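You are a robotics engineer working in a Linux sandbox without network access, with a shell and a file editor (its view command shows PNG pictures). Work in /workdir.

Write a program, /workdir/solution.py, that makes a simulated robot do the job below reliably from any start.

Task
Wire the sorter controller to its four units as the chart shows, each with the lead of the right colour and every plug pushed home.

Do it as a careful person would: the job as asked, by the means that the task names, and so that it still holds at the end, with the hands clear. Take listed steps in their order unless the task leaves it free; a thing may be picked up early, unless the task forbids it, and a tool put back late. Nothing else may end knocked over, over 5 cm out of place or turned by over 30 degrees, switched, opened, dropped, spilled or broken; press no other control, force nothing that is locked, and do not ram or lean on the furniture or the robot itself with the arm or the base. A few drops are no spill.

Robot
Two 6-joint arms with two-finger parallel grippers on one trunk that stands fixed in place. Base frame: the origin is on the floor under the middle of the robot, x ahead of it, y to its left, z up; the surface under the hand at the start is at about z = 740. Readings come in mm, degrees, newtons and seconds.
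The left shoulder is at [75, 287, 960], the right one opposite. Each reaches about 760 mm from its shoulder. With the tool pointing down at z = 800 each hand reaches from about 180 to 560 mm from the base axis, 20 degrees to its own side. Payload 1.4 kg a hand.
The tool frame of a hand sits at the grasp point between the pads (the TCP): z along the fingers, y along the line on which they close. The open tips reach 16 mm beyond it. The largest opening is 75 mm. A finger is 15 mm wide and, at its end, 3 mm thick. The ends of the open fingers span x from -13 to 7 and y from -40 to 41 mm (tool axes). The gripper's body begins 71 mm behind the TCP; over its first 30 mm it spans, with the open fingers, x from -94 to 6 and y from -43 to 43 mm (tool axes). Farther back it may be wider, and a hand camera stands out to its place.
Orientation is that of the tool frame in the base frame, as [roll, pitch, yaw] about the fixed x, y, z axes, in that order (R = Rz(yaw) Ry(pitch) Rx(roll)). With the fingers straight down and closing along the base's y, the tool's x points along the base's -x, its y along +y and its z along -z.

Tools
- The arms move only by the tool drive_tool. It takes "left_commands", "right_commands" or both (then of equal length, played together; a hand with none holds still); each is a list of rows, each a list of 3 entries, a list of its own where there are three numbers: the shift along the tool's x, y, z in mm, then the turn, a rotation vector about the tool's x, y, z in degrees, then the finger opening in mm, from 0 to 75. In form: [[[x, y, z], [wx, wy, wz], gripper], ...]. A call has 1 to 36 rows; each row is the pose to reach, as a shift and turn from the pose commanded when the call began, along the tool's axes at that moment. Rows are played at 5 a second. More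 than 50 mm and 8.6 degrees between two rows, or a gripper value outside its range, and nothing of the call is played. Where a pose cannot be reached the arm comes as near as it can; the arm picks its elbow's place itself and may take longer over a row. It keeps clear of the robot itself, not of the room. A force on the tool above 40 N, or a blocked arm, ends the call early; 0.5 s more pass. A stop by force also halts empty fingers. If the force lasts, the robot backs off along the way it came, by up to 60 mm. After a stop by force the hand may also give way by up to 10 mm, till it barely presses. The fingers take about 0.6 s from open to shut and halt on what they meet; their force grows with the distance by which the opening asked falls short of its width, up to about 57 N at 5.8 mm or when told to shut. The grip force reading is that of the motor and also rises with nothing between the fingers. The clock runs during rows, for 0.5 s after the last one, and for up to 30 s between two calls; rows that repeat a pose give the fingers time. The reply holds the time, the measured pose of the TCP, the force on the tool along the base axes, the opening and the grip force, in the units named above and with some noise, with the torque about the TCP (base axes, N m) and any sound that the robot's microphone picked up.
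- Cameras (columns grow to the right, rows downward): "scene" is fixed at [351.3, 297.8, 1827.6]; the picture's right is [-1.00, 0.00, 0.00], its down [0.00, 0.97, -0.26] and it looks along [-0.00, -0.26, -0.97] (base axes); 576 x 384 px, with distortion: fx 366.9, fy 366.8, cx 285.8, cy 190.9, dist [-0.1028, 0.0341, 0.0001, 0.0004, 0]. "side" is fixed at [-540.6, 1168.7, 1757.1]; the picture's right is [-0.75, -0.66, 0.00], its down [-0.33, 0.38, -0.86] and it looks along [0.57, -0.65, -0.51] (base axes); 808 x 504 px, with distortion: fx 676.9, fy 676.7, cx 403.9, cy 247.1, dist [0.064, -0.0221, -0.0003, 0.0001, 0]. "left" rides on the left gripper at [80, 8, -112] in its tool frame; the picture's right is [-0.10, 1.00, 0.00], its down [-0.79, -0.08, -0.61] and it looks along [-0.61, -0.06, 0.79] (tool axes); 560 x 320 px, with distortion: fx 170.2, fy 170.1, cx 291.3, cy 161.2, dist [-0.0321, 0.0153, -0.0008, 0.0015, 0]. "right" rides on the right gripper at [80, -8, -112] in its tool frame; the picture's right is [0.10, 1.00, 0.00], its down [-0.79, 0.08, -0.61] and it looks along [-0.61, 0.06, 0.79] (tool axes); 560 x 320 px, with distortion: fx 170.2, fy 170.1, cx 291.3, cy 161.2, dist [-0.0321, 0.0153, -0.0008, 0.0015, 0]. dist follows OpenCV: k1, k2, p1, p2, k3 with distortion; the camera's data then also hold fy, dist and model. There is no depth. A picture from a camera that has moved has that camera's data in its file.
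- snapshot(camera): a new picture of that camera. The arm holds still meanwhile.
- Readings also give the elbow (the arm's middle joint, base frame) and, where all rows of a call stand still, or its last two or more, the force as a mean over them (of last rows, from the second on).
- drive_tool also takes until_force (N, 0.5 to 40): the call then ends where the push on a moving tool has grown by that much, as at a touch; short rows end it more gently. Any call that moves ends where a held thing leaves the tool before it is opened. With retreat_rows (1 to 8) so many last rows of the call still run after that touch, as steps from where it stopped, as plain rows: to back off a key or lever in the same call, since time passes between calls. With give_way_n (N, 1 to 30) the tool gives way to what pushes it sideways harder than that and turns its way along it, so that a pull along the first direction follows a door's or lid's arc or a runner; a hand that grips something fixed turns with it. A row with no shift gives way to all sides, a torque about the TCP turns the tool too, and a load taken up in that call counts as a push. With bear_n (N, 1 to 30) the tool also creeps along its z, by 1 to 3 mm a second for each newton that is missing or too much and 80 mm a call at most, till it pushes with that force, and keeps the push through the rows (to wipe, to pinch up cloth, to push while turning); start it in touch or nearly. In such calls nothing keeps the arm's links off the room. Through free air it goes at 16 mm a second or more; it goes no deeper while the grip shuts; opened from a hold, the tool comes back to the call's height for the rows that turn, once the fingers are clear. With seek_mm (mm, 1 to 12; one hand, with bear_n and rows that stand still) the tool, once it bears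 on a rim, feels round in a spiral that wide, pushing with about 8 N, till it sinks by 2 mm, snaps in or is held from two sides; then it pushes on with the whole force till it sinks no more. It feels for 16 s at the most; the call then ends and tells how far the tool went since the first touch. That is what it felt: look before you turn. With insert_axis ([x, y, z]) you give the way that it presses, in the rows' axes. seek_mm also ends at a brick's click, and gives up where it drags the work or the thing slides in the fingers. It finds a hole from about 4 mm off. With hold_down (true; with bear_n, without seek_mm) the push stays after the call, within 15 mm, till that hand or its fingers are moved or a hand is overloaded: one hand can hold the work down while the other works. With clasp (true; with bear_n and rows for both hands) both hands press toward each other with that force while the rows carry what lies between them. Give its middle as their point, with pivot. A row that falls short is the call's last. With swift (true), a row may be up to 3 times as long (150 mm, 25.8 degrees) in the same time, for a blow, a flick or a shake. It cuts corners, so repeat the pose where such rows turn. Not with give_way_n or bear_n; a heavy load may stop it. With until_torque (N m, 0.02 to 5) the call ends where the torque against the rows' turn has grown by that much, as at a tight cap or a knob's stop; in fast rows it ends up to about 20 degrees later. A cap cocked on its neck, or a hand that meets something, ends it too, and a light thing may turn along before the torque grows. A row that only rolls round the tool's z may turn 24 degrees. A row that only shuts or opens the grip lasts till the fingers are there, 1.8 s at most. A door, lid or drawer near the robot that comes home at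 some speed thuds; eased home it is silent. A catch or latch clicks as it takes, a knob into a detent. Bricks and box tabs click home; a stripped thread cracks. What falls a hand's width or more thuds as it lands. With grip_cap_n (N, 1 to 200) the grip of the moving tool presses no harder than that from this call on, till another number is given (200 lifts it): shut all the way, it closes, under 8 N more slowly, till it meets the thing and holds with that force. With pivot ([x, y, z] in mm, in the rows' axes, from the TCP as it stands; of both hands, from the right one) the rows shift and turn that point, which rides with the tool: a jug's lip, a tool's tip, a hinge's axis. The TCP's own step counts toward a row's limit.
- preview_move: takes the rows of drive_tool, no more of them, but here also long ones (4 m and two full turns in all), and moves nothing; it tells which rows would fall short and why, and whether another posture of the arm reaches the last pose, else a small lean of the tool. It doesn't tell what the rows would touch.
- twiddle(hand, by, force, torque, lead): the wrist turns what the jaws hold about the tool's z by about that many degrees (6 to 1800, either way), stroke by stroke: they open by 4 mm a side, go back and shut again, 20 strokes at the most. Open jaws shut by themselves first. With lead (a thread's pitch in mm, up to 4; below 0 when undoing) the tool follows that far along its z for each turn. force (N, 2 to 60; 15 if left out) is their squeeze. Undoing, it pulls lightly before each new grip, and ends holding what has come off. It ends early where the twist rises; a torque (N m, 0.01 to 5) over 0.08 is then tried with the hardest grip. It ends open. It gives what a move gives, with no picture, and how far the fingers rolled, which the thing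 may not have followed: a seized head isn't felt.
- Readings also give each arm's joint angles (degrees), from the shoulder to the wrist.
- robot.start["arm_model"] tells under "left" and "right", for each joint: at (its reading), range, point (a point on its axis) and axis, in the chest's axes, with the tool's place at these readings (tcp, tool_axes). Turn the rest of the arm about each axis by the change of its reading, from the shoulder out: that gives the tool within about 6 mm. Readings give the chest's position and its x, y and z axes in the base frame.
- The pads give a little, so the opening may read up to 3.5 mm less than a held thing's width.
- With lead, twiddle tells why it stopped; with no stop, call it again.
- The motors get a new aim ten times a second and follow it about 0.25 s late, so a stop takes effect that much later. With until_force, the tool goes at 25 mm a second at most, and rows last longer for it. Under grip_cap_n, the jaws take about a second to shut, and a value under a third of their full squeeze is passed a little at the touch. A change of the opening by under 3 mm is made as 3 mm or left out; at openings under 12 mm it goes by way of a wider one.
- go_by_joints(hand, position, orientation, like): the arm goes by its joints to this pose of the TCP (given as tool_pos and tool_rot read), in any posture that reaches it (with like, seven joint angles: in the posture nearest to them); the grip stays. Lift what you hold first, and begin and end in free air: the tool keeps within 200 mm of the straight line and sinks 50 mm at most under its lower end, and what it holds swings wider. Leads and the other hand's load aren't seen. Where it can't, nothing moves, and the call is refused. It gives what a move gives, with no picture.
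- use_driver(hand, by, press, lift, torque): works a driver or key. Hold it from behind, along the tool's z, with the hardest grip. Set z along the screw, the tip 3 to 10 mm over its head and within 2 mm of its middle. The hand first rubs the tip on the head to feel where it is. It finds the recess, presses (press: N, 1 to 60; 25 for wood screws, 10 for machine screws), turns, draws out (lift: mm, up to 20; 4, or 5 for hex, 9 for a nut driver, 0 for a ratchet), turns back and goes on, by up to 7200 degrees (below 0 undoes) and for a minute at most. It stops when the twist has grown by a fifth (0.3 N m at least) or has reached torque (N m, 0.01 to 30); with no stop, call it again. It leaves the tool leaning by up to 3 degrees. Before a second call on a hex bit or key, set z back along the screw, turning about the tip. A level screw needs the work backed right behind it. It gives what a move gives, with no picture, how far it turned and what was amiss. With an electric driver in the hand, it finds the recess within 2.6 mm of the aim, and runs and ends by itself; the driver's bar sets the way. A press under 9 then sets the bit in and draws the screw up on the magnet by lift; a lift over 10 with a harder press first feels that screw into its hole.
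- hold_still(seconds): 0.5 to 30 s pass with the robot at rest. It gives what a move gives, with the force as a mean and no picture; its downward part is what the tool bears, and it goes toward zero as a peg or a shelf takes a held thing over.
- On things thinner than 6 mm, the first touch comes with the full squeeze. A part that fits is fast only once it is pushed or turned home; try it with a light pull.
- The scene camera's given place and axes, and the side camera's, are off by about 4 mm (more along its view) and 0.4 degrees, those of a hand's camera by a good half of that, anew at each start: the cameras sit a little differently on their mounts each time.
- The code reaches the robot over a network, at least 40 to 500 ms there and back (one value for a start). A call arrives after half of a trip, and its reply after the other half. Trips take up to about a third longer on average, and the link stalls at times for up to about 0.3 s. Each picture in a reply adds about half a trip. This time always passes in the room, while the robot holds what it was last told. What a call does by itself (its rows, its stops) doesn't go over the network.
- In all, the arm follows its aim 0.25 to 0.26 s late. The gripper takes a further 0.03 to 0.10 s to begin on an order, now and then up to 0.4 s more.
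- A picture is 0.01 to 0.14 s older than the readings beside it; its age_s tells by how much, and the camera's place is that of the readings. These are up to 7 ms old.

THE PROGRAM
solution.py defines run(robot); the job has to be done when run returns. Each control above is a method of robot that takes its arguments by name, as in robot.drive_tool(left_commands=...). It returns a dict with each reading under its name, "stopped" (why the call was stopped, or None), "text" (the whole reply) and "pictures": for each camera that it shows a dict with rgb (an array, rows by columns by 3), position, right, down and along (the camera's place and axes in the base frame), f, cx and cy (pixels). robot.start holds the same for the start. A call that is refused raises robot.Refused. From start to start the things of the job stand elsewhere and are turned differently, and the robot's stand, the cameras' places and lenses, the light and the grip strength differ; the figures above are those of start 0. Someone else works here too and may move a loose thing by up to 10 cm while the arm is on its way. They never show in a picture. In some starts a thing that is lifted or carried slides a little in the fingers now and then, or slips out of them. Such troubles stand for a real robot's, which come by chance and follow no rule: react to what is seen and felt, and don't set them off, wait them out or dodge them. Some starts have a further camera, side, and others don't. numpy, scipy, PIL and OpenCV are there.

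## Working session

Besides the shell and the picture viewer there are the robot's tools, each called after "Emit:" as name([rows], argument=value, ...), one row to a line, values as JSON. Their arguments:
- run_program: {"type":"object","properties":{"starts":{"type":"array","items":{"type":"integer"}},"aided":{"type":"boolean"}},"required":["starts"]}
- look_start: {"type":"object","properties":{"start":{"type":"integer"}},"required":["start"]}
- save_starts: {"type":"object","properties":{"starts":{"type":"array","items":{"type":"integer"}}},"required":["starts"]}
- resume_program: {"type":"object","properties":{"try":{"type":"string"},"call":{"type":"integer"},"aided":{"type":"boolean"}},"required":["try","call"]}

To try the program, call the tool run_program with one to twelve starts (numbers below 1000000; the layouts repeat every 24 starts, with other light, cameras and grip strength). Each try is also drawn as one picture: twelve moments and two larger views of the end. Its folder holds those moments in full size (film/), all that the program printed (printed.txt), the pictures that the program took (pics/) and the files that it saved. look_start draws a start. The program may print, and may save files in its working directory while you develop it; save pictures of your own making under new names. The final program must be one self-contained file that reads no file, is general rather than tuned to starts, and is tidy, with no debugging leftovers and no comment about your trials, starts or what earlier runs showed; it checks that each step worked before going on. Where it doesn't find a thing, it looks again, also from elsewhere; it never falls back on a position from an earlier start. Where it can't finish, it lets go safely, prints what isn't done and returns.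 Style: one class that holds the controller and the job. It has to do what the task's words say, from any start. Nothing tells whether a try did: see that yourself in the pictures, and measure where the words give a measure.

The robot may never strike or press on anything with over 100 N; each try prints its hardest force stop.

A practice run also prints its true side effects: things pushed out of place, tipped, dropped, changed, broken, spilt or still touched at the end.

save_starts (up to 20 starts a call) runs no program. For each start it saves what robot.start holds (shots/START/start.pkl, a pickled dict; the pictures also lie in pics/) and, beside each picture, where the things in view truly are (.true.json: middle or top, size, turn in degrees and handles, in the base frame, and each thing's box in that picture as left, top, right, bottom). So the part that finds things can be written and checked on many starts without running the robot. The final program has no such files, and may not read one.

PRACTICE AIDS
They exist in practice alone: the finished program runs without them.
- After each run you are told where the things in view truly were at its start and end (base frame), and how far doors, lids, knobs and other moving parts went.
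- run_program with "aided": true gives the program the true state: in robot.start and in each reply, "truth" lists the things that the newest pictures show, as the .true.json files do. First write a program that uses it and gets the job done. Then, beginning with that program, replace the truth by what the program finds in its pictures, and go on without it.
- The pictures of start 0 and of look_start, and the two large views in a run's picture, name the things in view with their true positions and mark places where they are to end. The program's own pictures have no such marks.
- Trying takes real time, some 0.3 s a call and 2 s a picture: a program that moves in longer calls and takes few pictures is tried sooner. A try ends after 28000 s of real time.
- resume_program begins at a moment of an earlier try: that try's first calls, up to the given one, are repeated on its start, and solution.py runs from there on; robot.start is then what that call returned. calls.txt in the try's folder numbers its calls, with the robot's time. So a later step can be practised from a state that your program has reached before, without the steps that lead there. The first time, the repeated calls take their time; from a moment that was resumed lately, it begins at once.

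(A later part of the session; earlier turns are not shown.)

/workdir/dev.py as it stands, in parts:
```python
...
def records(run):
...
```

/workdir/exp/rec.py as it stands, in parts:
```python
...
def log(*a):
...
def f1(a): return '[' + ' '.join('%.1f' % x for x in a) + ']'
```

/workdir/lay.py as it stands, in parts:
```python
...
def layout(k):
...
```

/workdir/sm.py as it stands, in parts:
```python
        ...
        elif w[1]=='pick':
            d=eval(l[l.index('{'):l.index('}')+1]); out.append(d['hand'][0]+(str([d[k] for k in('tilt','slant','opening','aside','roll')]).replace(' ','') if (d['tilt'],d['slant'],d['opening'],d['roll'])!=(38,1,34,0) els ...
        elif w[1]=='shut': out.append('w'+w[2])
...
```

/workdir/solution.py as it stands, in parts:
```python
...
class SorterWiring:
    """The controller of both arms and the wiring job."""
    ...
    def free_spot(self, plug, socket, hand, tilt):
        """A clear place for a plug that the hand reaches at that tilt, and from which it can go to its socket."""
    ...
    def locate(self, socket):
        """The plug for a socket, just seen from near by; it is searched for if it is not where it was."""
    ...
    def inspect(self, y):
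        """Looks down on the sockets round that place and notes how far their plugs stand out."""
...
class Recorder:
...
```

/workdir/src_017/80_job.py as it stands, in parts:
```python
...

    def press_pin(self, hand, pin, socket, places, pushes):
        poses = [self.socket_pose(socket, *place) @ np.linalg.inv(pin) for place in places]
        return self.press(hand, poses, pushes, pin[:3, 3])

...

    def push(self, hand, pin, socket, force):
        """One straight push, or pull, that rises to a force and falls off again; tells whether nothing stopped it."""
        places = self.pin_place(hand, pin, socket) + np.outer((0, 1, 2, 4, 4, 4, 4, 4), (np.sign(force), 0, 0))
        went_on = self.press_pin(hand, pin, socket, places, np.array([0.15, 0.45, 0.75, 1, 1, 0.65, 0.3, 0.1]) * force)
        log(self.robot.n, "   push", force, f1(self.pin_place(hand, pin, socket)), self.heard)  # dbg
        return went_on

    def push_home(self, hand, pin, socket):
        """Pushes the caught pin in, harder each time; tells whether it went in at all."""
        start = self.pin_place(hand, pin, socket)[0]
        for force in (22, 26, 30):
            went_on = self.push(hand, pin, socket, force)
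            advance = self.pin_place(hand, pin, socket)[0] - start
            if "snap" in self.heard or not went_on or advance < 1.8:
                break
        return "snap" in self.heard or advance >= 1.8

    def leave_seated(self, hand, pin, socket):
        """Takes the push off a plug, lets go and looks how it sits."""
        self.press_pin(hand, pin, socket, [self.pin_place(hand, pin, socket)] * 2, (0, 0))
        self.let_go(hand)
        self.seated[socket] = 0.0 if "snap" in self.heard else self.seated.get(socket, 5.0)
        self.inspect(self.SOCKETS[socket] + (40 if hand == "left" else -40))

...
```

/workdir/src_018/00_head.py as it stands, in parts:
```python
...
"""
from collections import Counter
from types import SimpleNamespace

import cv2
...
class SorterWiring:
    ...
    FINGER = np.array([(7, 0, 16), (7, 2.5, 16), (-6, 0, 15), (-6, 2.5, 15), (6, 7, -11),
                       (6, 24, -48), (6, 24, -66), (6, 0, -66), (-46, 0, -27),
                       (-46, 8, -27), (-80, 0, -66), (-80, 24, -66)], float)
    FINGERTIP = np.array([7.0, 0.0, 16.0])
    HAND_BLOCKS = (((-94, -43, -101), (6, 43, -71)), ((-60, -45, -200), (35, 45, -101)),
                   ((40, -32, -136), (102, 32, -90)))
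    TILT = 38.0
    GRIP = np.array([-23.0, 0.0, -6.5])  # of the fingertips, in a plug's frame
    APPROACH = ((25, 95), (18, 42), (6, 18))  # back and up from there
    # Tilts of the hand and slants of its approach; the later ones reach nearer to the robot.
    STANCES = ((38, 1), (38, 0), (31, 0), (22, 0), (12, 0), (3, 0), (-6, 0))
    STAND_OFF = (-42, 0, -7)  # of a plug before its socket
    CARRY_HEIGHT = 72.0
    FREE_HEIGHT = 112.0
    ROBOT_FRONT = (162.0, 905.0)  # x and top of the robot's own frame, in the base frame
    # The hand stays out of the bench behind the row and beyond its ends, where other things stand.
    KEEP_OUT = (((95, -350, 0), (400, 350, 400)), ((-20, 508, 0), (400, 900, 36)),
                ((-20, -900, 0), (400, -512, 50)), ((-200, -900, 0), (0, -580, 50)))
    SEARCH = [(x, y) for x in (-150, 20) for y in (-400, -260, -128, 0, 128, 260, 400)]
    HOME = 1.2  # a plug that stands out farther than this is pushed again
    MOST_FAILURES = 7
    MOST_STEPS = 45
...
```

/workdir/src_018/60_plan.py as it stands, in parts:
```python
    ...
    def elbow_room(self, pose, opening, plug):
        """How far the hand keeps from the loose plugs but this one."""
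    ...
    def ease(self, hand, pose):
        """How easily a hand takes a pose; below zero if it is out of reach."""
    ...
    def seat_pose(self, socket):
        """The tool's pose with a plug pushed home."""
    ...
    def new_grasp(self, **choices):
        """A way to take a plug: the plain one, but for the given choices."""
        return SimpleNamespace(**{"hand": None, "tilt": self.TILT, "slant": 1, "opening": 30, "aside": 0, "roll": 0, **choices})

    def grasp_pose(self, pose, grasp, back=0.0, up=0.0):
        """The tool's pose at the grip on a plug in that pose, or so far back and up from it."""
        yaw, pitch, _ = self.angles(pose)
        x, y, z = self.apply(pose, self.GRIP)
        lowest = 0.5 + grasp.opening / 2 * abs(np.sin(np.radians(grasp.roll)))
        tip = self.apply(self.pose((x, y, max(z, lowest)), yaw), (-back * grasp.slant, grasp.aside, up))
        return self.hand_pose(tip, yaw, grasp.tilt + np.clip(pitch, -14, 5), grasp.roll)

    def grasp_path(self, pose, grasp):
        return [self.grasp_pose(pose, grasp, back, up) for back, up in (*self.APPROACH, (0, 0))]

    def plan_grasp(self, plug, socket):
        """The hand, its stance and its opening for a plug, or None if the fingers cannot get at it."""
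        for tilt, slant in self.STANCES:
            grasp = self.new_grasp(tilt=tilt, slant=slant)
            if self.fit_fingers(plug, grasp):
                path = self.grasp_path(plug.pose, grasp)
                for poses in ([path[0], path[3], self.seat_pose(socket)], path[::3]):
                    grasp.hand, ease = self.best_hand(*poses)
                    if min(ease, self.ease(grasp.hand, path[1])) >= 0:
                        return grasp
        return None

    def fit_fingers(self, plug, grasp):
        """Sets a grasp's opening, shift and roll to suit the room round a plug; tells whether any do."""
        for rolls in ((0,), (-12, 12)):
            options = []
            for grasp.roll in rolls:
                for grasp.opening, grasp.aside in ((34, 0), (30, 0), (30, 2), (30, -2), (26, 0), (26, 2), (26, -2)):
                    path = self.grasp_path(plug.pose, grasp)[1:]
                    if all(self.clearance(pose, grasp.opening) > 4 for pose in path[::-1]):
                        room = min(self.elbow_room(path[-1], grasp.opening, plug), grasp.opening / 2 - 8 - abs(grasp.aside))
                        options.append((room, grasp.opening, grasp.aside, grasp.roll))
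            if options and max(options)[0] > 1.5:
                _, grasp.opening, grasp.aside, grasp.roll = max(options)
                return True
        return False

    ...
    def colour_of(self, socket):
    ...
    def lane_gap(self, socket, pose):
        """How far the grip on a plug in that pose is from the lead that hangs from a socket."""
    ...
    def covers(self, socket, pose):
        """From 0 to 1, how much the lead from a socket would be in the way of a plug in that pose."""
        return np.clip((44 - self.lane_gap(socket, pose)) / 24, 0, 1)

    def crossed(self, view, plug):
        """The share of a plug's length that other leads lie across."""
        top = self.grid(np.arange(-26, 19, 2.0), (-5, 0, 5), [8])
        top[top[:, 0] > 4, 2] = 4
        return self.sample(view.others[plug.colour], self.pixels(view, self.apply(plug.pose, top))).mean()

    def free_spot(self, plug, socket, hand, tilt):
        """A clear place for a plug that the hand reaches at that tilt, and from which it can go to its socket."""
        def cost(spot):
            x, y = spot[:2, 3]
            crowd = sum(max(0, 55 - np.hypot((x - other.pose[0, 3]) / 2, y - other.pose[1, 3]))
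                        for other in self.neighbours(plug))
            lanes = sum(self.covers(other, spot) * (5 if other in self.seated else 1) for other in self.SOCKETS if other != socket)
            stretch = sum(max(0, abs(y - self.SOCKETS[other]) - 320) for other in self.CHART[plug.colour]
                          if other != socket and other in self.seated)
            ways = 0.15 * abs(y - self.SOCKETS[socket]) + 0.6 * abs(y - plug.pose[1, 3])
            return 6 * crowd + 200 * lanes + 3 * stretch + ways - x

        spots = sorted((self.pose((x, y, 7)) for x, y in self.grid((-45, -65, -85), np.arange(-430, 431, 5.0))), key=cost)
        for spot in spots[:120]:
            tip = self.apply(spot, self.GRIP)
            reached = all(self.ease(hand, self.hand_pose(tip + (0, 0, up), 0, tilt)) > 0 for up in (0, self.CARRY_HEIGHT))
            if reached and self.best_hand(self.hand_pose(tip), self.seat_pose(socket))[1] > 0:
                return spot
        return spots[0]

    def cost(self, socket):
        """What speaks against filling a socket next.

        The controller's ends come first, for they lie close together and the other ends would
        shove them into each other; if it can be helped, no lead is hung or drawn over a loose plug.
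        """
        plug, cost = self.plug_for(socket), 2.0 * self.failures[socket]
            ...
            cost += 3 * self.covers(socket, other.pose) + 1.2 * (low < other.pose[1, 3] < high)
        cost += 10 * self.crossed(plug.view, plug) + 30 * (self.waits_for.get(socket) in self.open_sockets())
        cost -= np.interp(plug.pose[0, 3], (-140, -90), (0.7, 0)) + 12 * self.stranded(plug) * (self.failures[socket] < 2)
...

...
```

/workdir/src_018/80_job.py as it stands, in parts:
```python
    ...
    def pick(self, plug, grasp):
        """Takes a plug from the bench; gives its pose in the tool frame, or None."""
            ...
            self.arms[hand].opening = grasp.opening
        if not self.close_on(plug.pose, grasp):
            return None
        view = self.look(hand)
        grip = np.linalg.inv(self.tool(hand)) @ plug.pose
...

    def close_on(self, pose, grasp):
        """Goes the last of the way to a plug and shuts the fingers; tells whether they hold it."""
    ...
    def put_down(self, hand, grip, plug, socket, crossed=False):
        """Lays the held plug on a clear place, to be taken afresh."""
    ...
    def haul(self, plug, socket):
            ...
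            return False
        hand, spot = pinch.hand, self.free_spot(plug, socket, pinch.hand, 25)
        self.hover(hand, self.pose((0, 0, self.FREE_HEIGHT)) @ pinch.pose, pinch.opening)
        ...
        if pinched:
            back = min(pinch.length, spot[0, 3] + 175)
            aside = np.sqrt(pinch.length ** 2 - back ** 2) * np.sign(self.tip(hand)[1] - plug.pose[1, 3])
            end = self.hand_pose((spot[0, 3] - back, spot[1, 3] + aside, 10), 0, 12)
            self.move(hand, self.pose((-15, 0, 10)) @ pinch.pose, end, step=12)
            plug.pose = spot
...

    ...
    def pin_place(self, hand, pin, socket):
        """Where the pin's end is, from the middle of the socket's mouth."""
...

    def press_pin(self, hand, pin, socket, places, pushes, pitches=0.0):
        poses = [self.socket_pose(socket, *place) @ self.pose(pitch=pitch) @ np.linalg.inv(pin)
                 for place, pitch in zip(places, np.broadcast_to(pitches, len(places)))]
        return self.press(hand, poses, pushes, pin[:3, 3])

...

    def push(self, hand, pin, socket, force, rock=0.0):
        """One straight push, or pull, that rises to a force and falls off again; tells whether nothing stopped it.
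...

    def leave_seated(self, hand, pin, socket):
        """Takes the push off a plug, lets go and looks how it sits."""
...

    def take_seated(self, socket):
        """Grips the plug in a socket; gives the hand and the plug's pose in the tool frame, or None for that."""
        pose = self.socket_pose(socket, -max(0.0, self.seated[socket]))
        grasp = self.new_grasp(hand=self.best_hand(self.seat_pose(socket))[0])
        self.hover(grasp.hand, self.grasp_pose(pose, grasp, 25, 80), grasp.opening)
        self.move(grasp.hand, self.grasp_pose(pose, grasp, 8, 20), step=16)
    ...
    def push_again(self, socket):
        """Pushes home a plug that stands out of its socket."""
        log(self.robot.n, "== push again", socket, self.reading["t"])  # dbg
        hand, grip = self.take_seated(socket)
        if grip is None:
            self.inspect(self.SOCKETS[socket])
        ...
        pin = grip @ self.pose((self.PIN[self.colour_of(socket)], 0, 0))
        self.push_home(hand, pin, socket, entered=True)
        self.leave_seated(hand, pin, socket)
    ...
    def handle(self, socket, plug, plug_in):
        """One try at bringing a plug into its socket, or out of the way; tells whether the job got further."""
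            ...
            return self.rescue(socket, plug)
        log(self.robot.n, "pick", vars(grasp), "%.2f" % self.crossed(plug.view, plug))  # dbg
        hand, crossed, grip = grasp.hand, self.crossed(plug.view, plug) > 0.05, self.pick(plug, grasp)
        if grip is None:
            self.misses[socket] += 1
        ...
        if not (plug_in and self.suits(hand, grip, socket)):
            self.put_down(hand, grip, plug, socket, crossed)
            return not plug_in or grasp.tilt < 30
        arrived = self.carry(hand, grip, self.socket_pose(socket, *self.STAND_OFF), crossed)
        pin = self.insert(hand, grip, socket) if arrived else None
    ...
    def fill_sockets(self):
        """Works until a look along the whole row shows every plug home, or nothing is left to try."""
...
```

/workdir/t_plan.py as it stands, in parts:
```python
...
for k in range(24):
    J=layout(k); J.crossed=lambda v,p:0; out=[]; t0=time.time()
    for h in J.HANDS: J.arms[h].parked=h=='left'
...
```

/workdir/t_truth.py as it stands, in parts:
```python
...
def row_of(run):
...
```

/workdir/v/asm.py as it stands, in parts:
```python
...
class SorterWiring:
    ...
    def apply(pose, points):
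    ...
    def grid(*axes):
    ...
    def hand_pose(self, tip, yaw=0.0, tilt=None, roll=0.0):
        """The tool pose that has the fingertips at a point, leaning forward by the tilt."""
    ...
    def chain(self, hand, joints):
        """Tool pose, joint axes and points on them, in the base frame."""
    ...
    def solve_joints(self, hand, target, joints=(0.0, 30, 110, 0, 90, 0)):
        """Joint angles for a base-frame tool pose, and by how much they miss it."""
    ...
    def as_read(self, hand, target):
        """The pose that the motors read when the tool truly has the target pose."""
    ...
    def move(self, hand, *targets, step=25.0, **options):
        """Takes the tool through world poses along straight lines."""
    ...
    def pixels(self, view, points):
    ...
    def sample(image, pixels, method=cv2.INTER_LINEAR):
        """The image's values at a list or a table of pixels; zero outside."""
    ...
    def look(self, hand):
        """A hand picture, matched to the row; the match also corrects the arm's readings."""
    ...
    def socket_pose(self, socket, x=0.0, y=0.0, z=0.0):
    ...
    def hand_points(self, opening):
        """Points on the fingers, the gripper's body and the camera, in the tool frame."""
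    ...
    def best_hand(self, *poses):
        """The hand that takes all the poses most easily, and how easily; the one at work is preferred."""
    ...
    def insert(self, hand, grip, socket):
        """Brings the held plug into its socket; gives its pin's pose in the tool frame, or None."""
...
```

View /workdir/v/a.png

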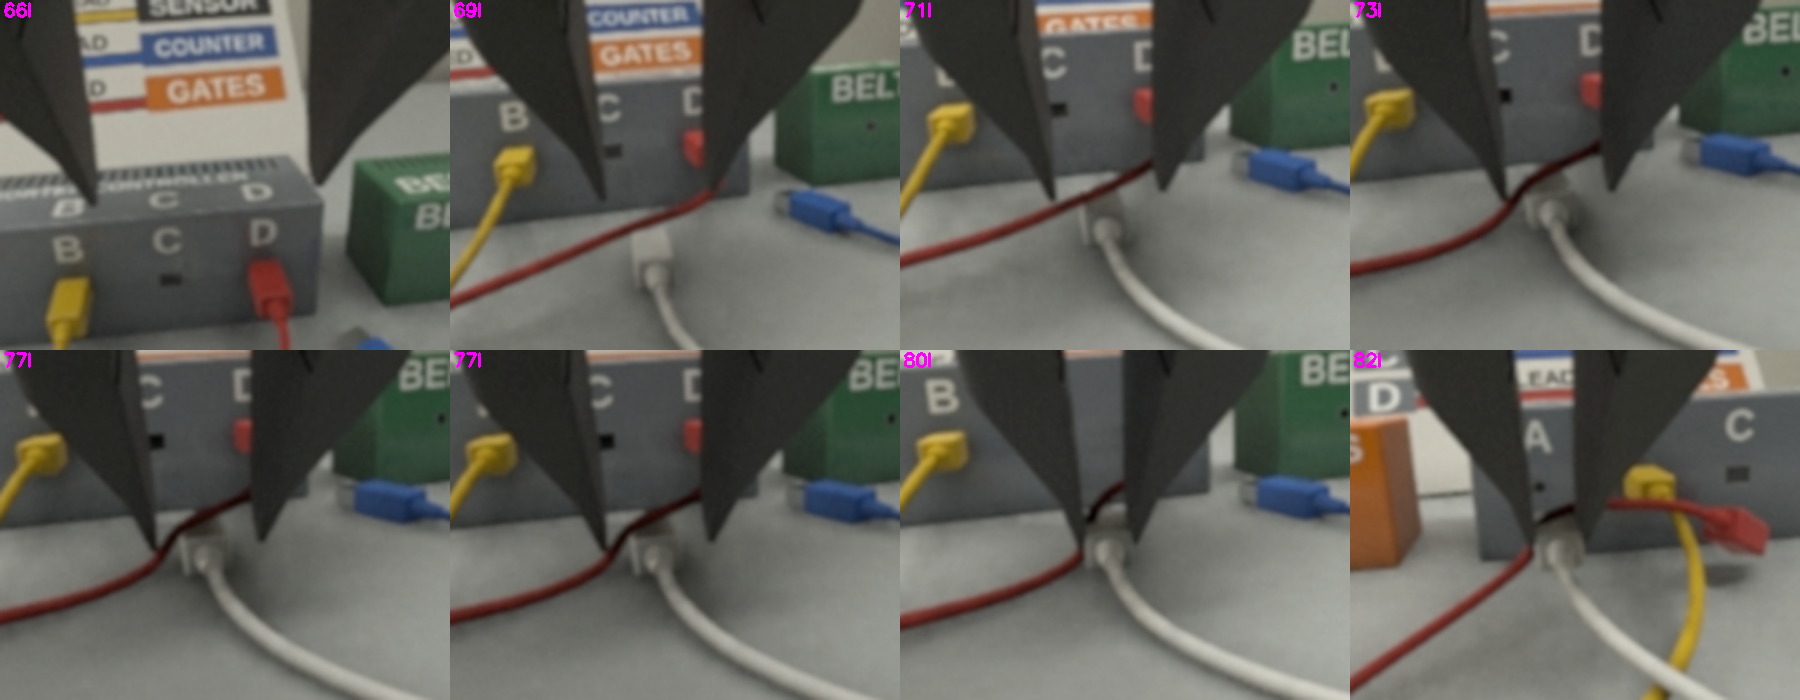

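```bash
cd /workdir && cat > t_miss.py <<'E'
import glob,re,sys,numpy as np
rows=[]
for f in sorted(glob.glob('runs/01[5678]*/log.txt')):
    L=open(f).read().split('\n'); cur=None
    for l in L:
        w=l.split()
        if len(w)<2: continue
        if w[1]=='==':
            cur=dict(run=f.split('/')[1],n=w[0],what=' '.join(w[2:-1]),miss=[],ev=[],x=None,w=None,ag=None); rows.append(cur)
        elif cur is None: continue
        elif w[1]=='pick': cur['x']=float(w[-1])
        elif w[1]=='miss': cur['miss'].append([float(a) for a in re.findall(r'\[([^\]]*)\]',l)[0].split()]+[eval(l[l.rindex('['):])[2]])
        elif w[1]=='shut': cur['w']=float(w[2]); cur['ns']=w[0]
        elif w[1]=='grip' and cur['ag'] is None: cur['ag']=float(l.split(']')[2].split()[0])
        elif w[1]=='STOP' and 'force' in l: cur['ev'].append('F'+w[0])
        elif w[1]=='heard' and 'pop' in l: cur['ev'].append('pop'+w[0])
P=[r for r in rows if r['x'] is not None and r['miss']]
z=np.array([r['miss'][-1][2] for r in P]); print(len(P),np.percentile(z,[5,25,50,75,90,95,99]))
for r in P:
    if r['miss'][-1][2]>2.6 or r['ev'] or (r['ag'] or 0)<.55 or not 14.4<(r['w'] or 0)<15.6: print(r['run'],r['n'],r['what'],'x',r['x'],'z',[(m[2],m[3]) for m in r['miss']],'w',r['w'],'ag',r['ag'],*r['ev'])
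E
python3 t_miss.py | cut -c1-170
```

```text
291 [-0.4   0.5   1.3   2.3   3.6   4.4   5.82]
016_start12 157 shift D x 0.03 z [(4.3, 1.5), (4.1, 3.7), (3.7, 4.4)] w 14.9 ag 0.73
016_start20 149 connect C x 0.04 z [(2.7, 2.8), (3.1, 7.3), (2.9, 7.9)] w 15.1 ag 0.89
016_start20 176 connect D x 0.0 z [(6.8, 3.2), (5.3, 5.2), (5.1, 5.9)] w 15.1 ag 0.83
016_start3 13 shift A x 0.0 z [(0.2, 0.8)] w 15.1 ag 0.44
016_start3 102 connect SENSOR x 0.0 z [(3.5, 7.4), (3.5, 8.6), (3.4, 11.2)] w 15.1 ag 0.85
016_start3 212 shift A x 0.0 z [(8.5, 1.3), (7.4, 3.5), (7.3, 3.1)] w None ag None
016_start3 260 connect D x 0.03 z [(6.0, 3.5), (5.9, 3.5), (5.8, 5.2)] w 15.0 ag 0.82
016_start7 62 connect GATES x 0.04 z [(3.5, 7.8), (3.5, 7.1), (3.5, 8.3)] w 15.1 ag 0.76
016_start7 132 shift A x 0.04 z [(6.5, 4.3), (6.1, 5.1), (6.0, 6.6)] w 15.1 ag 0.83
016_start7 153 connect A x 0.0 z [(2.3, 2.9)] w 15.1 ag 0.42
016_start7 305 connect D x 0.03 z [(-0.0, 1.0)] w 15.1 ag 0.48
016_start9 214 shift B x 0.18 z [(5.6, 2.1), (4.7, 2.5), (4.8, 2.6)] w 15.2 ag 0.56
017_start0 135 connect COUNTER x 0.0 z [(4.1, 2.0), (3.8, 3.7), (3.6, 4.9)] w 15.0 ag 0.56
017_start0 163 connect BELT x 0.0 z [(3.7, 1.8), (3.9, -1.1), (3.6, -0.7)] w 15.0 ag 0.83
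017_start1 184 connect COUNTER x 0.0 z [(3.7, 4.3), (4.0, 3.3), (3.7, 2.9)] w 14.9 ag 0.78
017_start1 212 connect BELT x 0.0 z [(2.8, 1.2), (3.7, 1.0), (3.0, -0.4)] w 14.9 ag 0.69
017_start15 14 shift B x 0.0 z [(1.3, 4.0)] w 15.2 ag 0.48
017_start15 35 shift BELT x 0.0 z [(3.9, 0.6), (2.9, -0.2), (2.8, -0.1)] w 14.9 ag 0.8
017_start15 178 connect SENSOR x 0.0 z [(1.8, -0.9), (0.0, 1.2)] w 14.9 ag 0.52
017_start15 205 connect COUNTER x 0.0 z [(1.8, 1.6)] w 14.9 ag 0.67 F211
017_start17 114 connect C x 0.0 z [(3.9, 3.3), (4.3, 1.8), (4.1, 2.8)] w 14.8 ag 0.77
017_start17 172 connect BELT x 0.0 z [(3.0, 13.0), (3.1, 14.5), (2.7, 13.8)] w 25.7 ag None F184
017_start17 218 connect BELT x 0.0 z [(4.6, 4.6), (4.2, 14.5), (4.3, 14.5)] w 15.2 ag 0.41
017_start18 29 connect D x 0.03 z [(3.5, 1.1), (3.6, 1.2), (3.1, 2.2)] w 15.1 ag 0.7
017_start18 56 shift A x 0.0 z [(3.1, 1.4), (3.3, 0.3), (3.0, 3.4)] w 15.1 ag 0.64
017_start18 76 connect C x 0.02 z [(4.3, 10.9), (4.3, 8.2), (4.4, 10.9)] w 15.1 ag 0.72
017_start18 126 connect B x 0.06 z [(8.0, 0.3), (4.8, 1.8), (4.3, 2.7)] w 15.1 ag 0.61
017_start18 296 connect COUNTER x 0.0 z [(4.5, 15.8), (4.3, 14.9), (4.0, 15.3)] w 15.1 ag 0.64
017_start18 355 connect B x 0.04 z [(4.0, 0.8), (3.6, 1.3), (3.8, 1.4)] w 15.1 ag 0.65
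017_start18 396 connect BELT x 0.0 z [(4.7, 9.7), (4.5, 7.0), (4.5, 8.8)] w 15.1 ag 0.64
017_start18 440 connect B x 0.04 z [(3.9, 1.2), (2.9, 0.2), (3.2, 5.6)] w 15.1 ag 0.6
017_start3 13 shift A x 0.0 z [(4.9, 2.2), (4.7, 4.8), (4.8, 5.0)] w 15.1 ag 0.57
017_start3 114 connect A x 0.0 z [(4.3, 0.9), (4.0, 4.6), (3.9, 3.4)] w 15.1 ag 0.59
017_start3 233 connect GATES x 0.0 z [(3.1, 8.2), (2.8, 6.9), (2.8, 9.6)] w 15.1 ag 0.68
017_start5 90 connect SENSOR x 0.0 z [(6.6, 1.2), (5.4, 0.7), (4.7, 1.3)] w 14.8 ag 0.56
017_start5 145 connect C x 0.0 z [(3.9, 0.7), (3.8, 0.6), (5.3, 0.3)] w 14.8 ag 0.92
017_start7 194 connect GATES x 0.11 z [(3.0, 5.7), (3.0, 6.3), (3.0, 7.5)] w 15.1 ag 0.46
017_start8 76 connect C x 0.0 z [(1.8, 1.1)] w 15.1 ag 0.47
017_start8 100 connect B x 0.0 z [(3.4, 2.6), (3.3, 1.4), (3.1, 3.0)] w 15.1 ag 0.71
017_start9 115 connect D x 0.0 z [(5.2, 1.0), (2.4, 1.4), (3.5, 0.6)] w 14.7 ag 0.72
017_start9 191 connect GATES x 0.0 z [(2.5, 1.9)] w 14.7 ag 0.49
017_start9 219 connect BELT x 0.0 z [(4.1, 1.1), (3.0, -1.0), (3.5, 0.9)] w 14.7 ag 0.72
018_start10 86 connect D x 0.36 z [(7.0, 0.4), (5.4, 1.6), (4.0, 0.8)] w 14.7 ag 0.63
018_start10 134 connect D x 0.0 z [(4.8, 2.7), (2.6, 3.8), (1.9, 2.7)] w 15.0 ag 0.4
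018_start10 229 connect D x 0.07 z [(4.1, 2.2), (4.0, 4.2), (3.8, 4.1)] w 15.3 ag 0.58
018_start13 14 shift GATES x 0.0 z [(3.7, 1.3), (4.5, 0.9), (4.7, 0.5)] w 14.8 ag 0.79
018_start13 83 connect D x 0.09 z [(7.4, 4.1), (5.5, 3.1), (5.5, 1.2)] w 14.8 ag 0.8
018_start16 161 connect BELT x 0.0 z [(1.4, 1.3), (1.7, -1.3), (4.3, -0.7)] w 15.2 ag 0.56
018_start18 57 connect B x 0.08 z [(8.1, 3.8), (6.0, 4.8), (5.8, 3.4)] w 14.8 ag 0.42
018_start18 84 connect D x 0.1 z [(2.8, 1.3), (2.9, 0.7), (2.8, 2.8)] w 15.1 ag 0.8
018_start18 113 connect A x 0.0 z [(2.2, 1.5)] w 15.1 ag 0.53
018_start18 139 connect C x 0.0 z [(4.4, 7.6)] w 15.1 ag 0.87
018_start18 182 connect SENSOR x 0.01 z [(0.3, 2.7)] w 15.1 ag 0.54
018_start18 207 connect C x 0.26 z [(7.2, 4.7), (4.7, 2.3), (3.5, 3.3)] w 15.1 ag 0.69 F219
018_start18 237 connect COUNTER x 0.01 z [(2.7, 6.2)] w 15.1 ag 0.72
018_start18 265 connect BELT x 0.0 z [(3.5, 12.6)] w 15.1 ag 0.86
018_start2 30 connect B x 0.0 z [(3.6, 3.4), (3.5, 2.8), (3.4, 6.8)] w 15.2 ag 0.72
018_start2 59 connect C x 0.0 z [(2.9, 0.4), (2.0, 1.6), (3.0, 1.2)] w 15.0 ag 0.85
018_start2 112 connect A x 0.0 z [(3.0, 5.8), (2.7, 9.1)] w 15.0 ag 0.76
018_start2 208 connect BELT x 0.0 z [(2.3, 7.7)] w 15.0 ag 0.44
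018_start2 233 connect COUNTER x 0.0 z [(4.3, 7.2), (4.1, 5.9), (3.9, 9.6)] w 15.2 ag 0.56
018_start21 63 connect D x 0.17 z [(5.7, 2.5), (2.1, 0.9)] w 15.4 ag 0.6 F75 F90
018_start21 184 connect COUNTER x 0.03 z [(1.7, 1.3)] w 15.0 ag 0.87 F200
018_start22 30 connect B x 0.0 z [(1.2, 2.3)] w 19.2 ag None
018_start22 42 connect B x 0.0 z [(0.4, 1.2)] w 18.5 ag None
018_start22 128 connect B x 0.0 z [(0.9, 0.4)] w 19.0 ag None
018_start23 66 connect A x 0.18 z [(7.4, 4.4), (5.6, 2.7), (4.9, 2.8)] w 14.8 ag 0.42 F78 pop81
018_start23 230 connect D x 0.25 z [(6.3, 6.1)] w 14.6 ag 0.79
018_start8 105 connect B x 0.33 z [(4.6, 3.8), (4.1, 3.7), (3.9, 4.0)] w 15.1 ag 0.66
018_start8 229 connect COUNTER x 0.02 z [(2.0, 2.0), (1.1, 1.7), (0.7, 0.7)] w 0.3 ag None
018_start8 245 connect COUNTER x 0.01 z [(4.7, 4.0), (3.9, 3.4), (2.9, 2.9)] w 14.9 ag 0.56
```

```bash
cd /workdir && cat lay.py && cat > /tmp/t.py <<'E'
import sys; sys.path.insert(0,'/workdir')
from lay import *
for k in (0,1,2,3):
    J=layout(k); print(J.row[:3,3])
    for s in J.SOCKETS:
        out=[]
        for tilt in (38,44,48,52):
            P=J.hand_pose(J.apply(J.socket_pose(s),J.GRIP),0,tilt)
            h,e=J.best_hand(P)
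            aim=J.as_read(h,P); q=J.solve_joints(h,aim)[0]
            tool,axes,points=J.chain(h,q); pin=J.apply(J.row@J.socket_pose(s),(10,0,0))
            give=np.degrees(np.cross(axes,pin-points)@np.array([27,0,0])/1000/J.STIFFNESS)
            cmd=q+give; lim=J.arms[h].limits
            out.append('%s e%d g%.0f low%.0f m%.0f'%(h[0],e,np.linalg.norm(give@axes),J.apply(P,J.hand_points(30))[:,2].min(),np.minimum(cmd-lim[:,0],lim[:,1]-cmd).min()))
        print('%8s'%s,*out,sep=' | ')
    if k>0 and J.row[0,3]!=layout(0).row[0,3]: break
E
python3 /tmp/t.py
```

```text
"""the 24 layouts with the true plugs as the program's knowledge"""
from dev import *
from t_truth import plugs,rows
import json
m=load(); S=m.SorterWiring
def layout(k):
    st=pickle.load(open(f'shots/{k}/start.pkl','rb')); J=S(Fake(st)); J.row=S.pose((rows[k][0],rows[k][1],740))
    T=[]
    for cam in('scene','side','left','right'):
        p=f'shots/{k}/pics/000_{cam}.true.json'
        if os.path.exists(p):
            j=json.load(open(p)); T+=j if isinstance(j,list) else j.get('things',j.get('truth'))
    for c,f,a,p in plugs({'truth':T},rows[k]):
        if all(np.linalg.norm(q.pose[:3,3]-f)>5 for q in J.loose[c]): J.loose[c].append(types.SimpleNamespace(colour=c,pose=S.pose(f,a,p),score=2,view=None,covered=0,shifts=0))
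    return J
if __name__=='__main__':
  for k in range(24):
    J=layout(k); out=[]
    for s in S.SOCKETS:
        p=J.plug_for(s)
        if p is None: out.append(s+' unknown'); continue
        plan=J.plan_grasp(p); g=J.grasp_pose(p.pose); h,e=J.best_hand(g,J.grasp_pose(J.socket_pose(s)))
        if plan is None or e<8 or plan[0]<34 or abs(S.angles(p.pose)[1])>4: out.append('%s(%d,%d,%d,%d|%d) %s c%.0f e%.0f'%(s,*p.pose[:3,3],*S.angles(p.pose)[:2],plan,J.clearance(g,26),e))
    print(k,*out,sep='  ')
[483.  -45.4 740. ]
  SENSOR | l e95 g46 low31 m41 | l e93 g44 low31 m32 | l e81 g43 low31 m25 | l e70 g41 low22 m18
   GATES | l e86 g44 low31 m51 | l e92 g41 low31 m42 | l e96 g40 low31 m36 | l e99 g38 low22 m30
       A | l e67 g40 low31 m51 | l e73 g38 low31 m48 | l e77 g36 low31 m46 | l e80 g34 low22 m44
       B | r e65 g40 low31 m50 | r e71 g38 low31 m47 | r e75 g36 low31 m45 | r e78 g34 low22 m43
       C | r e75 g41 low31 m55 | r e81 g39 low31 m52 | r e85 g37 low31 m47 | r e88 g35 low22 m41
       D | r e83 g43 low31 m53 | r e89 g41 low31 m45 | r e93 g39 low31 m39 | r e97 g37 low22 m33
    BELT | r e94 g46 low31 m42 | r e95 g44 low31 m32 | r e83 g42 low31 m26 | r e72 g40 low22 m19
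 COUNTER | r e96 g47 low31 m40 | r e90 g45 low31 m31 | r e78 g43 low31 m24 | r e67 g41 low22 m17
[533.  104.6 740. ]
  SENSOR | l e79 g46 low31 m49 | l e86 g43 low31 m39 | l e90 g42 low31 m33 | l e94 g40 low22 m27
   GATES | l e83 g46 low31 m45 | l e90 g44 low31 m36 | l e94 g43 low31 m29 | l e98 g41 low22 m23
       A | l e77 g45 low31 m51 | l e84 g43 low31 m42 | l e88 g41 low31 m35 | l e92 g39 low22 m29
       B | l e71 g44 low31 m56 | l e78 g42 low31 m47 | l e83 g40 low31 m41 | l e86 g38 low22 m35
       C | l e64 g42 low31 m59 | l e71 g40 low31 m54 | l e75 g39 low31 m48 | l e79 g37 low22 m42
       D | l e54 g41 low31 m54 | l e61 g39 low31 m52 | l e66 g37 low31 m50 | l e70 g35 low22 m49
    BELT | r e64 g42 low31 m59 | r e71 g40 low31 m54 | r e75 g39 low31 m48 | r e79 g37 low22 m42
 COUNTER | r e78 g45 low31 m50 | r e85 g43 low31 m41 | r e89 g41 low31 m35 | r e93 g40 low22 m29
```

```bash
cd /workdir && python3 - <<'E'
import re
def sub(f,a,b,n=1):
    s=open('src/'+f).read(); assert s.count(a)==n,(f,a,s.count(a)); open('src/'+f,'w').write(s.replace(a,b))
sub('00_head.py','''    APPROACH = ((25, 95), (18, 42), (6, 18))  # back and up from there
''','''    APPROACH = ((25, 95), (18, 42), (6, 18))  # back and up from there
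    CREEP = 28.0  # how far behind its grip the fingers come down on a plug that lies under a lead
''')
sub('00_head.py','''    CARRY_HEIGHT = 72.0
''','''    SAG = ((0, 9, 25, 60, 120, 200), (45, 70, 84, 97, 104, 118))  # a lead's course from a socket: aside, back
    CARRY_HEIGHT = 72.0
''')
sub('60_plan.py','''        return SimpleNamespace(**{"hand": None, "tilt": self.TILT, "slant": 1, "opening": 30, "aside": 0, "roll": 0, **choices})
''','''        plain = dict(hand=None, tilt=self.TILT, slant=1, creep=0, opening=30, aside=0, roll=0, crossed=False)
        return SimpleNamespace(**{**plain, **choices})
''')
sub('60_plan.py','(-back * grasp.slant, grasp.aside, up))','(-back, grasp.aside, up))')
sub('60_plan.py','''        return [self.grasp_pose(pose, grasp, back, up) for back, up in (*self.APPROACH, (0, 0))]
''','''        """The way to the grip; fingers that creep up from behind shove a crossing lead ahead of them."""
        stations = [(back * grasp.slant + grasp.creep, up) for back, up in self.APPROACH]
        stations += [(grasp.creep, 4), (-4, 4)] if grasp.creep else []
        return [self.grasp_pose(pose, grasp, back, up) for back, up in (*stations, (0, 0))]
''')
sub('60_plan.py','''        for tilt, slant in self.STANCES:
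            grasp = self.new_grasp(tilt=tilt, slant=slant)
            if self.fit_fingers(plug, grasp):
                path = self.grasp_path(plug.pose, grasp)
                for poses in ([path[0], path[3], self.seat_pose(socket)], path[::3]):
                    grasp.hand, ease = self.best_hand(*poses)
                    if min(ease, self.ease(grasp.hand, path[1])) >= 0:
                        return grasp
        return None
''','''        crossed = self.crossed(plug) > 0.06
        for creep, (tilt, slant) in product((self.CREEP, 0) if crossed else (0,), self.STANCES):
            grasp = self.new_grasp(tilt=tilt, slant=slant, creep=creep, crossed=crossed)
            if self.fit_fingers(plug, grasp):
                path = self.grasp_path(plug.pose, grasp)
                for poses in ([path[0], path[-1], self.seat_pose(socket)], [path[0], path[-1]]):
                    grasp.hand, ease = self.best_hand(*poses)
                    if ease >= 0 and all(self.ease(grasp.hand, pose) >= 0 for pose in path[1:-1:2]):
                        return grasp
        return None
''')
sub('00_head.py','from collections import Counter\n','from collections import Counter\nfrom itertools import product\n')
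sub('60_plan.py','''                        room = min(self.elbow_room(path[-1], grasp.opening, plug), grasp.opening / 2 - 8 - abs(grasp.aside))
                        options.append((room, grasp.opening, grasp.aside, grasp.roll))
''','''                        room = min(self.elbow_room(pose, grasp.opening, plug) for pose in path[2:])
                        room = min(room, grasp.opening / 2 - 8 - abs(grasp.aside))
                        options.append((room, grasp.opening, grasp.aside, grasp.roll))
''')
sub('60_plan.py','''        """From 0 to 1, how much the lead from a socket would be in the way of a plug in that pose."""
        return np.clip((44 - self.lane_gap(socket, pose)) / 24, 0, 1)

    def crossed(self, view, plug):
        """The share of a plug's length that other leads lie across."""
        top = self.grid(np.arange(-26, 19, 2.0), (-5, 0, 5), [8])
        top[top[:, 0] > 4, 2] = 4
        return self.sample(view.others[plug.colour], self.pixels(view, self.apply(plug.pose, top))).mean()
''','''        """How much the lead from a socket would be in the way of a plug in that pose.

        Where it hangs in the air this goes up to 1; where it sags toward its other end, to a half.
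        """
        toward = sum(self.SOCKETS[end] - self.SOCKETS[socket] for end in self.CHART[self.colour_of(socket)])
        aside = np.linspace(0, min(abs(toward), 200), 50)
        course = np.c_[-np.interp(aside, *self.SAG), self.SOCKETS[socket] + np.sign(toward) * aside]
        gap = np.linalg.norm(course - self.apply(pose, self.GRIP)[:2], axis=1).min()
        return max(np.clip((44 - self.lane_gap(socket, pose)) / 24, 0, 1), np.clip((36 - gap) / 40, 0, 0.5))

    def crossed(self, plug):
        """The share of a plug's length that other leads lie across; the glinting pin is left out."""
        top = np.vstack([self.grid(np.arange(-26, -1, 2.0), (-4, 4), [8]), self.grid(np.arange(0, 19, 2.0), (-11, 11), [5])])
        return self.sample(plug.view.others[plug.colour], self.pixels(plug.view, self.apply(plug.pose, top))).mean()
''')
sub('60_plan.py','self.crossed(plug.view, plug)','self.crossed(plug)')
sub('60_plan.py','self.grid((-45, -65, -85), np','self.grid((-28, -45, -65, -85), np')
sub('80_job.py','''        if not self.close_on(plug.pose, grasp):
            return None
''','''        if grasp.creep:
            self.move(hand, *self.grasp_path(plug.pose, grasp)[3:-1], step=5)
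            self.look(hand)  # dbg
        if not self.close_on(plug.pose, grasp):
            return None
''')
sub('80_job.py','''            back = min(pinch.length, spot[0, 3] + 175)
''','''            back = min(pinch.length, spot[0, 3] + 145)
''')
sub('80_job.py','''spot[1, 3] + aside, 10), 0, 12)
''','''spot[1, 3] + aside, 10), np.degrees(np.arctan2(-aside, back)), 12)
''')
sub('80_job.py','''    def press_pin(self, hand, pin, socket, places, pushes, pitches=0.0):
        poses = [self.socket_pose(socket, *place) @ self.pose(pitch=pitch) @ np.linalg.inv(pin)
                 for place, pitch in zip(places, np.broadcast_to(pitches, len(places)))]
''','''    def press_pin(self, hand, pin, socket, places, pushes):
        poses = [self.socket_pose(socket, *place) @ np.linalg.inv(pin) for place in places]
''')
s=open('src/80_job.py').read()
a=s.index('    def push(self'); b=s.index('    def leave_seated')
s=s[:a]+'''    def push(self, hand, pin, socket, force):
        """One straight push, or pull, that rises to a force and falls off again; tells whether nothing stopped it."""
        shares = np.array([0.15, 0.45, 0.75, 1, 1, 0.65, 0.3, 0.1])
        ahead = np.outer(np.minimum(1.4 * np.arange(len(shares)), 4), (np.sign(force), 0, 0))
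        went_on = self.press_pin(hand, pin, socket, self.pin_place(hand, pin, socket) + ahead, shares * force)
        log(self.robot.n, "   push", force, 0, f1(self.pin_place(hand, pin, socket)), self.heard)  # dbg
        return went_on

    def push_home(self, hand, pin, socket, forces=(22, 27), entered=False):
        """Pushes a plug in, harder each time, until it snaps; tells whether it has entered its socket."""
        start = self.pin_place(hand, pin, socket)[0]
        self.heard.discard("snap")
        for force in forces:
            if not self.push(hand, pin, socket, force):
                self.push(hand, pin, socket, 16)
            if "snap" in self.heard:
                self.latched.add(socket)
            entered = entered or socket in self.latched or self.pin_place(hand, pin, socket)[0] > start + 1.8
            if socket in self.latched or not entered:
                break
        return entered

'''+s[b:]
open('src/80_job.py','w').write(s)
sub('80_job.py','''    def take_seated(self, socket):
        """Grips the plug in a socket; gives the hand and the plug's pose in the tool frame, or None for that."""
        pose = self.socket_pose(socket, -max(0.0, self.seated[socket]))
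        grasp = self.new_grasp(hand=self.best_hand(self.seat_pose(socket))[0])
''','''    def take_seated(self, socket, tilt):
        """Grips the plug in a socket; gives the hand and the plug's pose in the tool frame, or None for that."""
        pose = self.socket_pose(socket, -max(0.0, self.seated[socket]))
        grasp = self.new_grasp(hand=self.best_hand(self.seat_pose(socket))[0], tilt=tilt)
''')
sub('80_job.py','''        """Pushes home a plug that stands out of its socket."""
        log(self.robot.n, "== push again", socket, self.reading["t"])  # dbg
        hand, grip = self.take_seated(socket)
''','''        """Pushes home a plug that stands out of its socket; a fresh, flatter grip frees it and pushes harder."""
        log(self.robot.n, "== push again", socket, self.reading["t"])  # dbg
        hand, grip = self.take_seated(socket, self.TILT + 10)
''')
sub('80_job.py','self.push_home(hand, pin, socket, entered=True)','self.push_home(hand, pin, socket, (22, 27, 31), entered=True)')
sub('80_job.py','hand, grip = self.take_seated(socket)\n','hand, grip = self.take_seated(socket, self.TILT)\n')
sub('80_job.py','''self.crossed(plug.view, plug))  # dbg
        hand, crossed, grip = grasp.hand, self.crossed(plug.view, plug) > 0.05, self.pick(plug, grasp)
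''','''self.crossed(plug))  # dbg
        hand, grip = grasp.hand, self.pick(plug, grasp)
''')
sub('80_job.py','self.put_down(hand, grip, plug, socket, crossed)','self.put_down(hand, grip, plug, socket, grasp.crossed)')
sub('80_job.py','*self.STAND_OFF), crossed)','*self.STAND_OFF), grasp.crossed)')
E
sed -i 's/J.crossed=lambda v,p:0/J.crossed=lambda p:0/' t_plan.py; sed -i "s/+('X' if float(w\[-1\])>.05 else '')/+('X' if d.get('crossed',float(w[-1])>.05) else '')+('c' if d.get('creep') else '')/" sm.py
python3 t_plan.py | cut -c1-200
```

```text
0 HAULC(-28,-125) Br Dr Ar[38,1,30,-12] Cr COUr BELr GATl SENl 1s
1 Bl HAULCOU(-28,-345) Al Cl Dl GATl SENl COUr BELr 1s
2 *BELr[38,0,34,0](-28,-415) Cr Br Dr Ar COUr BELr GATl SENl 1s
3 *Al[3,0,34,0](-28,230) Cl Bl Dl Al COUr[31,0,34,0] BELr[38,0,34,0] GATl SENl[38,0,34,0] 2s
4 *BELr[12,0,34,0](-28,-425) Br[38,1,30,0] Cr Dr[38,1,30,0] Ar GATl[31,0,34,0] SENl COUr BELr 2s
5 HAULC(-28,-130) Cr Bl Dl Al GATl BELr COUr SENl 1s
6 Cl Bl Dl Al GATl SENl COUr BELr 1s
7 Bl Dl Al Cr COUr BELr[31,0,34,0] GATl SENl 1s
8 *GATl(-28,360) Al Cl Bl[38,0,34,0] Dl GATl SENl COUr BELr 1s
9 *Bl[12,0,34,0](-28,30) *Cl[12,0,34,0](-28,140) Bl Dl Al Cl COUr[38,0,34,0] BELr GATl SENl 2s
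10 Dr Al Bl[38,1,30,0] Cr BELr COUr GATl SENl 1s
11 *SENl(-28,400) Cl[31,0,34,0] Bl[38,1,30,0] *Dl(-28,120) Al Dl GATl[38,0,34,0] SENl COUr BELr 2s
12 Al Cr Dr Bl GATl SENl COUr BELr 1s
13 *GATl[38,1,34,-12](-28,345) Cr[38,0,34,0] Bl Dl Al GATl SENl COUr BELr 1s
14 *GATl[38,1,34,12](-28,360) Bl Al Cr Dl GATl SENl COUr[38,1,30,0] BELr 1s
15 *Bl[3,0,34,0](-28,140) *BELr[38,1,30,12](-28,-360) Cr Dr Al Bl COUr[38,0,34,0] BELr GATl SENl[38,0,34,0] 2s
16 Dr Cr Al Bl GATl SENl BELr COUr 1s
17 *Dl[12,0,34,0](-28,-70) Al Bl Dl Cl SENl GATl BELr COUr 1s
18 *BELr(-28,-420) *Ar(-28,140) Cr Br Dr Al GATl SENl COUr BELr 1s
19 *BELr[38,0,34,0](-28,-420) Br Dr Al Cr COUr BELr GATl[38,1,30,0] SENl 1s
20 *Dr(-28,120) Bl Al Cl Dl GATl SENl COUr BELr 1s
21 Cr Br Dr Ar COUr BELr GATl SENl 1s
22 Bl *GATl[38,1,34,-12](-28,350) *Dl(-28,120) Al Cr Dl GATl SENl COUr BELr 1s
23 Bl Dl[38,1,26,0] Al Cr COUr BELr GATl SENl 1s
```

```bash
cd /workdir && python3 - <<'E'
def sub(f,a,b,n=1):
    s=open('src/'+f).read(); assert s.count(a)==n,(f,a,s.count(a)); open('src/'+f,'w').write(s.replace(a,b))
sub('80_job.py','''pinch.hand, self.free_spot(plug, socket, pinch.hand, 25)''','''pinch.hand, self.pose((-20, 0, 0)) @ self.free_spot(plug, socket, pinch.hand, 25)''')
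E
cat > mkres.py <<'E'
"""mkres.py RUN:CALL:SOCKET ... : a solution.py that, resumed at one of these moments, handles that socket once"""
import sys,re,os
from t_truth import row_of
cases=[]
for a in sys.argv[1:]:
    run,n,s=a.split(':'); t=[float(l.split()[1]) for l in open(f'runs/{run}/calls.txt') if l.split()[0]==n][0]
    cases.append((t,[float(x) for x in row_of(run)[:2]],s))
open('exp/res.py','w').write(f'''def run(robot):
    J = SorterWiring(Recorder(robot))
    t, row, socket = min({cases}, key=lambda c: abs(c[0] - robot.start["t"]))
    J.row = J.pose((*row, 740))
    try:
        for y in (240, -240, 0): J.inspect(y)
        J.latched = set(J.seated)
        if socket == "ALL": J.fill_sockets()
        for s in socket.split(",") if socket != "ALL" else ():
            if s[0] == "+": J.push_again(s[1:])
            else: J.handle(s, J.locate(s), True)
        log("END", J.seated)
    except Exception:
        log(_tb.format_exc()); raise
''')
os.system('python3 mk.py res'); print(cases)
E
python3 mkres.py 018_start23:66:A 018_start21:63:D 018_start18:207:C 018_start10:86:D 018_start8:105:B
```

```text
1573 lines
[(118.5, [483.0, 4.6], 'A'), (127.2, [533.0, -45.4], 'D'), (326.3, [483.0, -45.4], 'C'), (156.4, [483.0, 4.6], 'D'), (186.7, [483.0, 54.6], 'B')]
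```

Emit:
resume_program(try="018_start23", call=66, aided=true)

```text
start 23: the program ran to its end; ended at 185 s after 38 calls; force stops 0; side effects: none; picture: runs/019_start23/film.png
truly, at the start (base frame, mm): yellow lead middle [347.0, 209.0, 743.0]; yellow plug middle [416.0, 411.0, 747.0], turned -84.0 degrees; yellow plug middle [455.0, 23.0, 747.0], turned -84.0 degrees; red lead middle [365.0, 206.0, 743.0]; red plug middle [387.0, 362.0, 747.0], turned -75.0 degrees; red plug middle [464.0, 82.0, 747.0], turned -75.0 degrees; white lead middle [320.0, -221.0, 743.0]; white plug middle [418.0, -31.0, 747.0], turned -93.0 degrees; white plug middle [396.0, -420.0, 747.0], turned -93.0 degrees; blue lead middle [432.0, -277.0, 743.0]; blue plug middle [445.0, -119.0, 747.0], turned -70.0 degrees; blue plug middle [542.0, -392.0, 747.0], turned -70.0 degrees
truly, at the end (base frame, mm): yellow lead middle [332.0, 193.0, 748.0]; yellow plug middle [401.0, 350.0, 747.0], turned -107.0 degrees; yellow plug middle [476.0, 30.0, 778.0], turned -90.0 degrees; red lead middle [376.0, 68.0, 759.0]; red plug middle [378.0, 228.0, 747.0], turned -67.0 degrees; red plug middle [474.0, -70.0, 778.0], turned -90.0 degrees; white lead middle [359.0, -114.0, 752.0]; white plug middle [474.0, 80.0, 778.0], turned -90.0 degrees; white plug middle [383.0, -348.0, 747.0], turned -123.0 degrees; blue lead middle [432.0, -277.0, 743.0]; blue plug middle [445.0, -119.0, 747.0], turned -70.0 degrees; blue plug middle [542.0, -392.0, 747.0], turned -70.0 degrees; bearing ball middle [397.0, -613.0, 761.0], turned -90.0 degrees; sorting cup middle [493.0, -535.0, 762.0], turned -90.0 degrees; bearing ball middle [439.0, -613.0, 761.0], turned -90.0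 degrees; bearing ball middle [397.0, -655.0, 761.0], turned -90.0 degrees
```

```bash
cd /workdir && cut -c1-170 runs/019_start23/log.txt | tail -22; python3 - <<'E'
from dev import *
R=records('019_start23'); print([i for i,r in enumerate(R) if r[0]=='snapshot'])
E
```

```text
8    seat B -0.2 0.91 1.00 row 0.89
8    seat D -0.2 0.94 1.00 row 0.89
11 view left [-141.0 -33.0 106.1] 0.82 w*1.2(-100,-409,128,10) w1.3(-56,-35,-4,0) b*1.9(-30,-122,14,0) b2.0(65,-395,14,0) r*1.7(-95,230,27,0)
13 view left [-57.2 -36.8 112.2] 0.85 w*1.6(-55,-35,-2,0) w1.2(-100,-409,128,10) b*2.0(-30,-121,17,0) b2.0(65,-395,14,0) r1.7(-95,230,27,0)
13 == connect A 143.4
13 pick {'hand': 'left', 'tilt': 38, 'slant': 1, 'creep': 28.0, 'opening': 34, 'aside': 0, 'roll': 0, 'crossed': np.True_} 0.18
16    follow 0.86 [-55.0 -35.6 7.2][-1.7 -0.0 0.2]0.34
18    follow 0.68 [-55.3 -36.0 7.2][-2.2 -0.0 0.4]0.32
22    miss [-1.5 5.6 -2.8] [-0.6, 1.9, 0.8]
24    miss [-1.9 2.9 -1.9] [-1.4, 1.2, 0.4]
25    shut 14.8 52.8
26    grip [0.3 -0.1 1.0] [-0.2 -0.2 0.1] 0.64 tip [-24.5 4.2 -7.9] row 0.72
26    suits [10.4 29.8 74.6]
28    grip [-0.1 0.0 -0.3] [-0.2 0.1 0.0] 0.83 tip [-24.5 4.1 -7.6] row 0.71
28    suits [10.2 30.1 75.2]
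31    trim [-0.8 0.2 -1.7]
32    feel 0 [1.7 -0.3 -0.1] [3.9 1.3 1.0]
33    heard snap
33    push 22 0 [11.0 -0.1 0.1] {'snap'}
38    seat A -0.2 0.71 1.00 row 0.77
38    seat B -0.8 0.82 1.00 row 0.77
END {'B': np.float64(-0.774092535510042), 'D': np.float64(-0.23440443078741502), 'A': np.float64(-0.23400089658600876)}
[3, 6, 8, 11, 13, 16, 18, 20, 22, 24, 26, 28, 30, 38]
```

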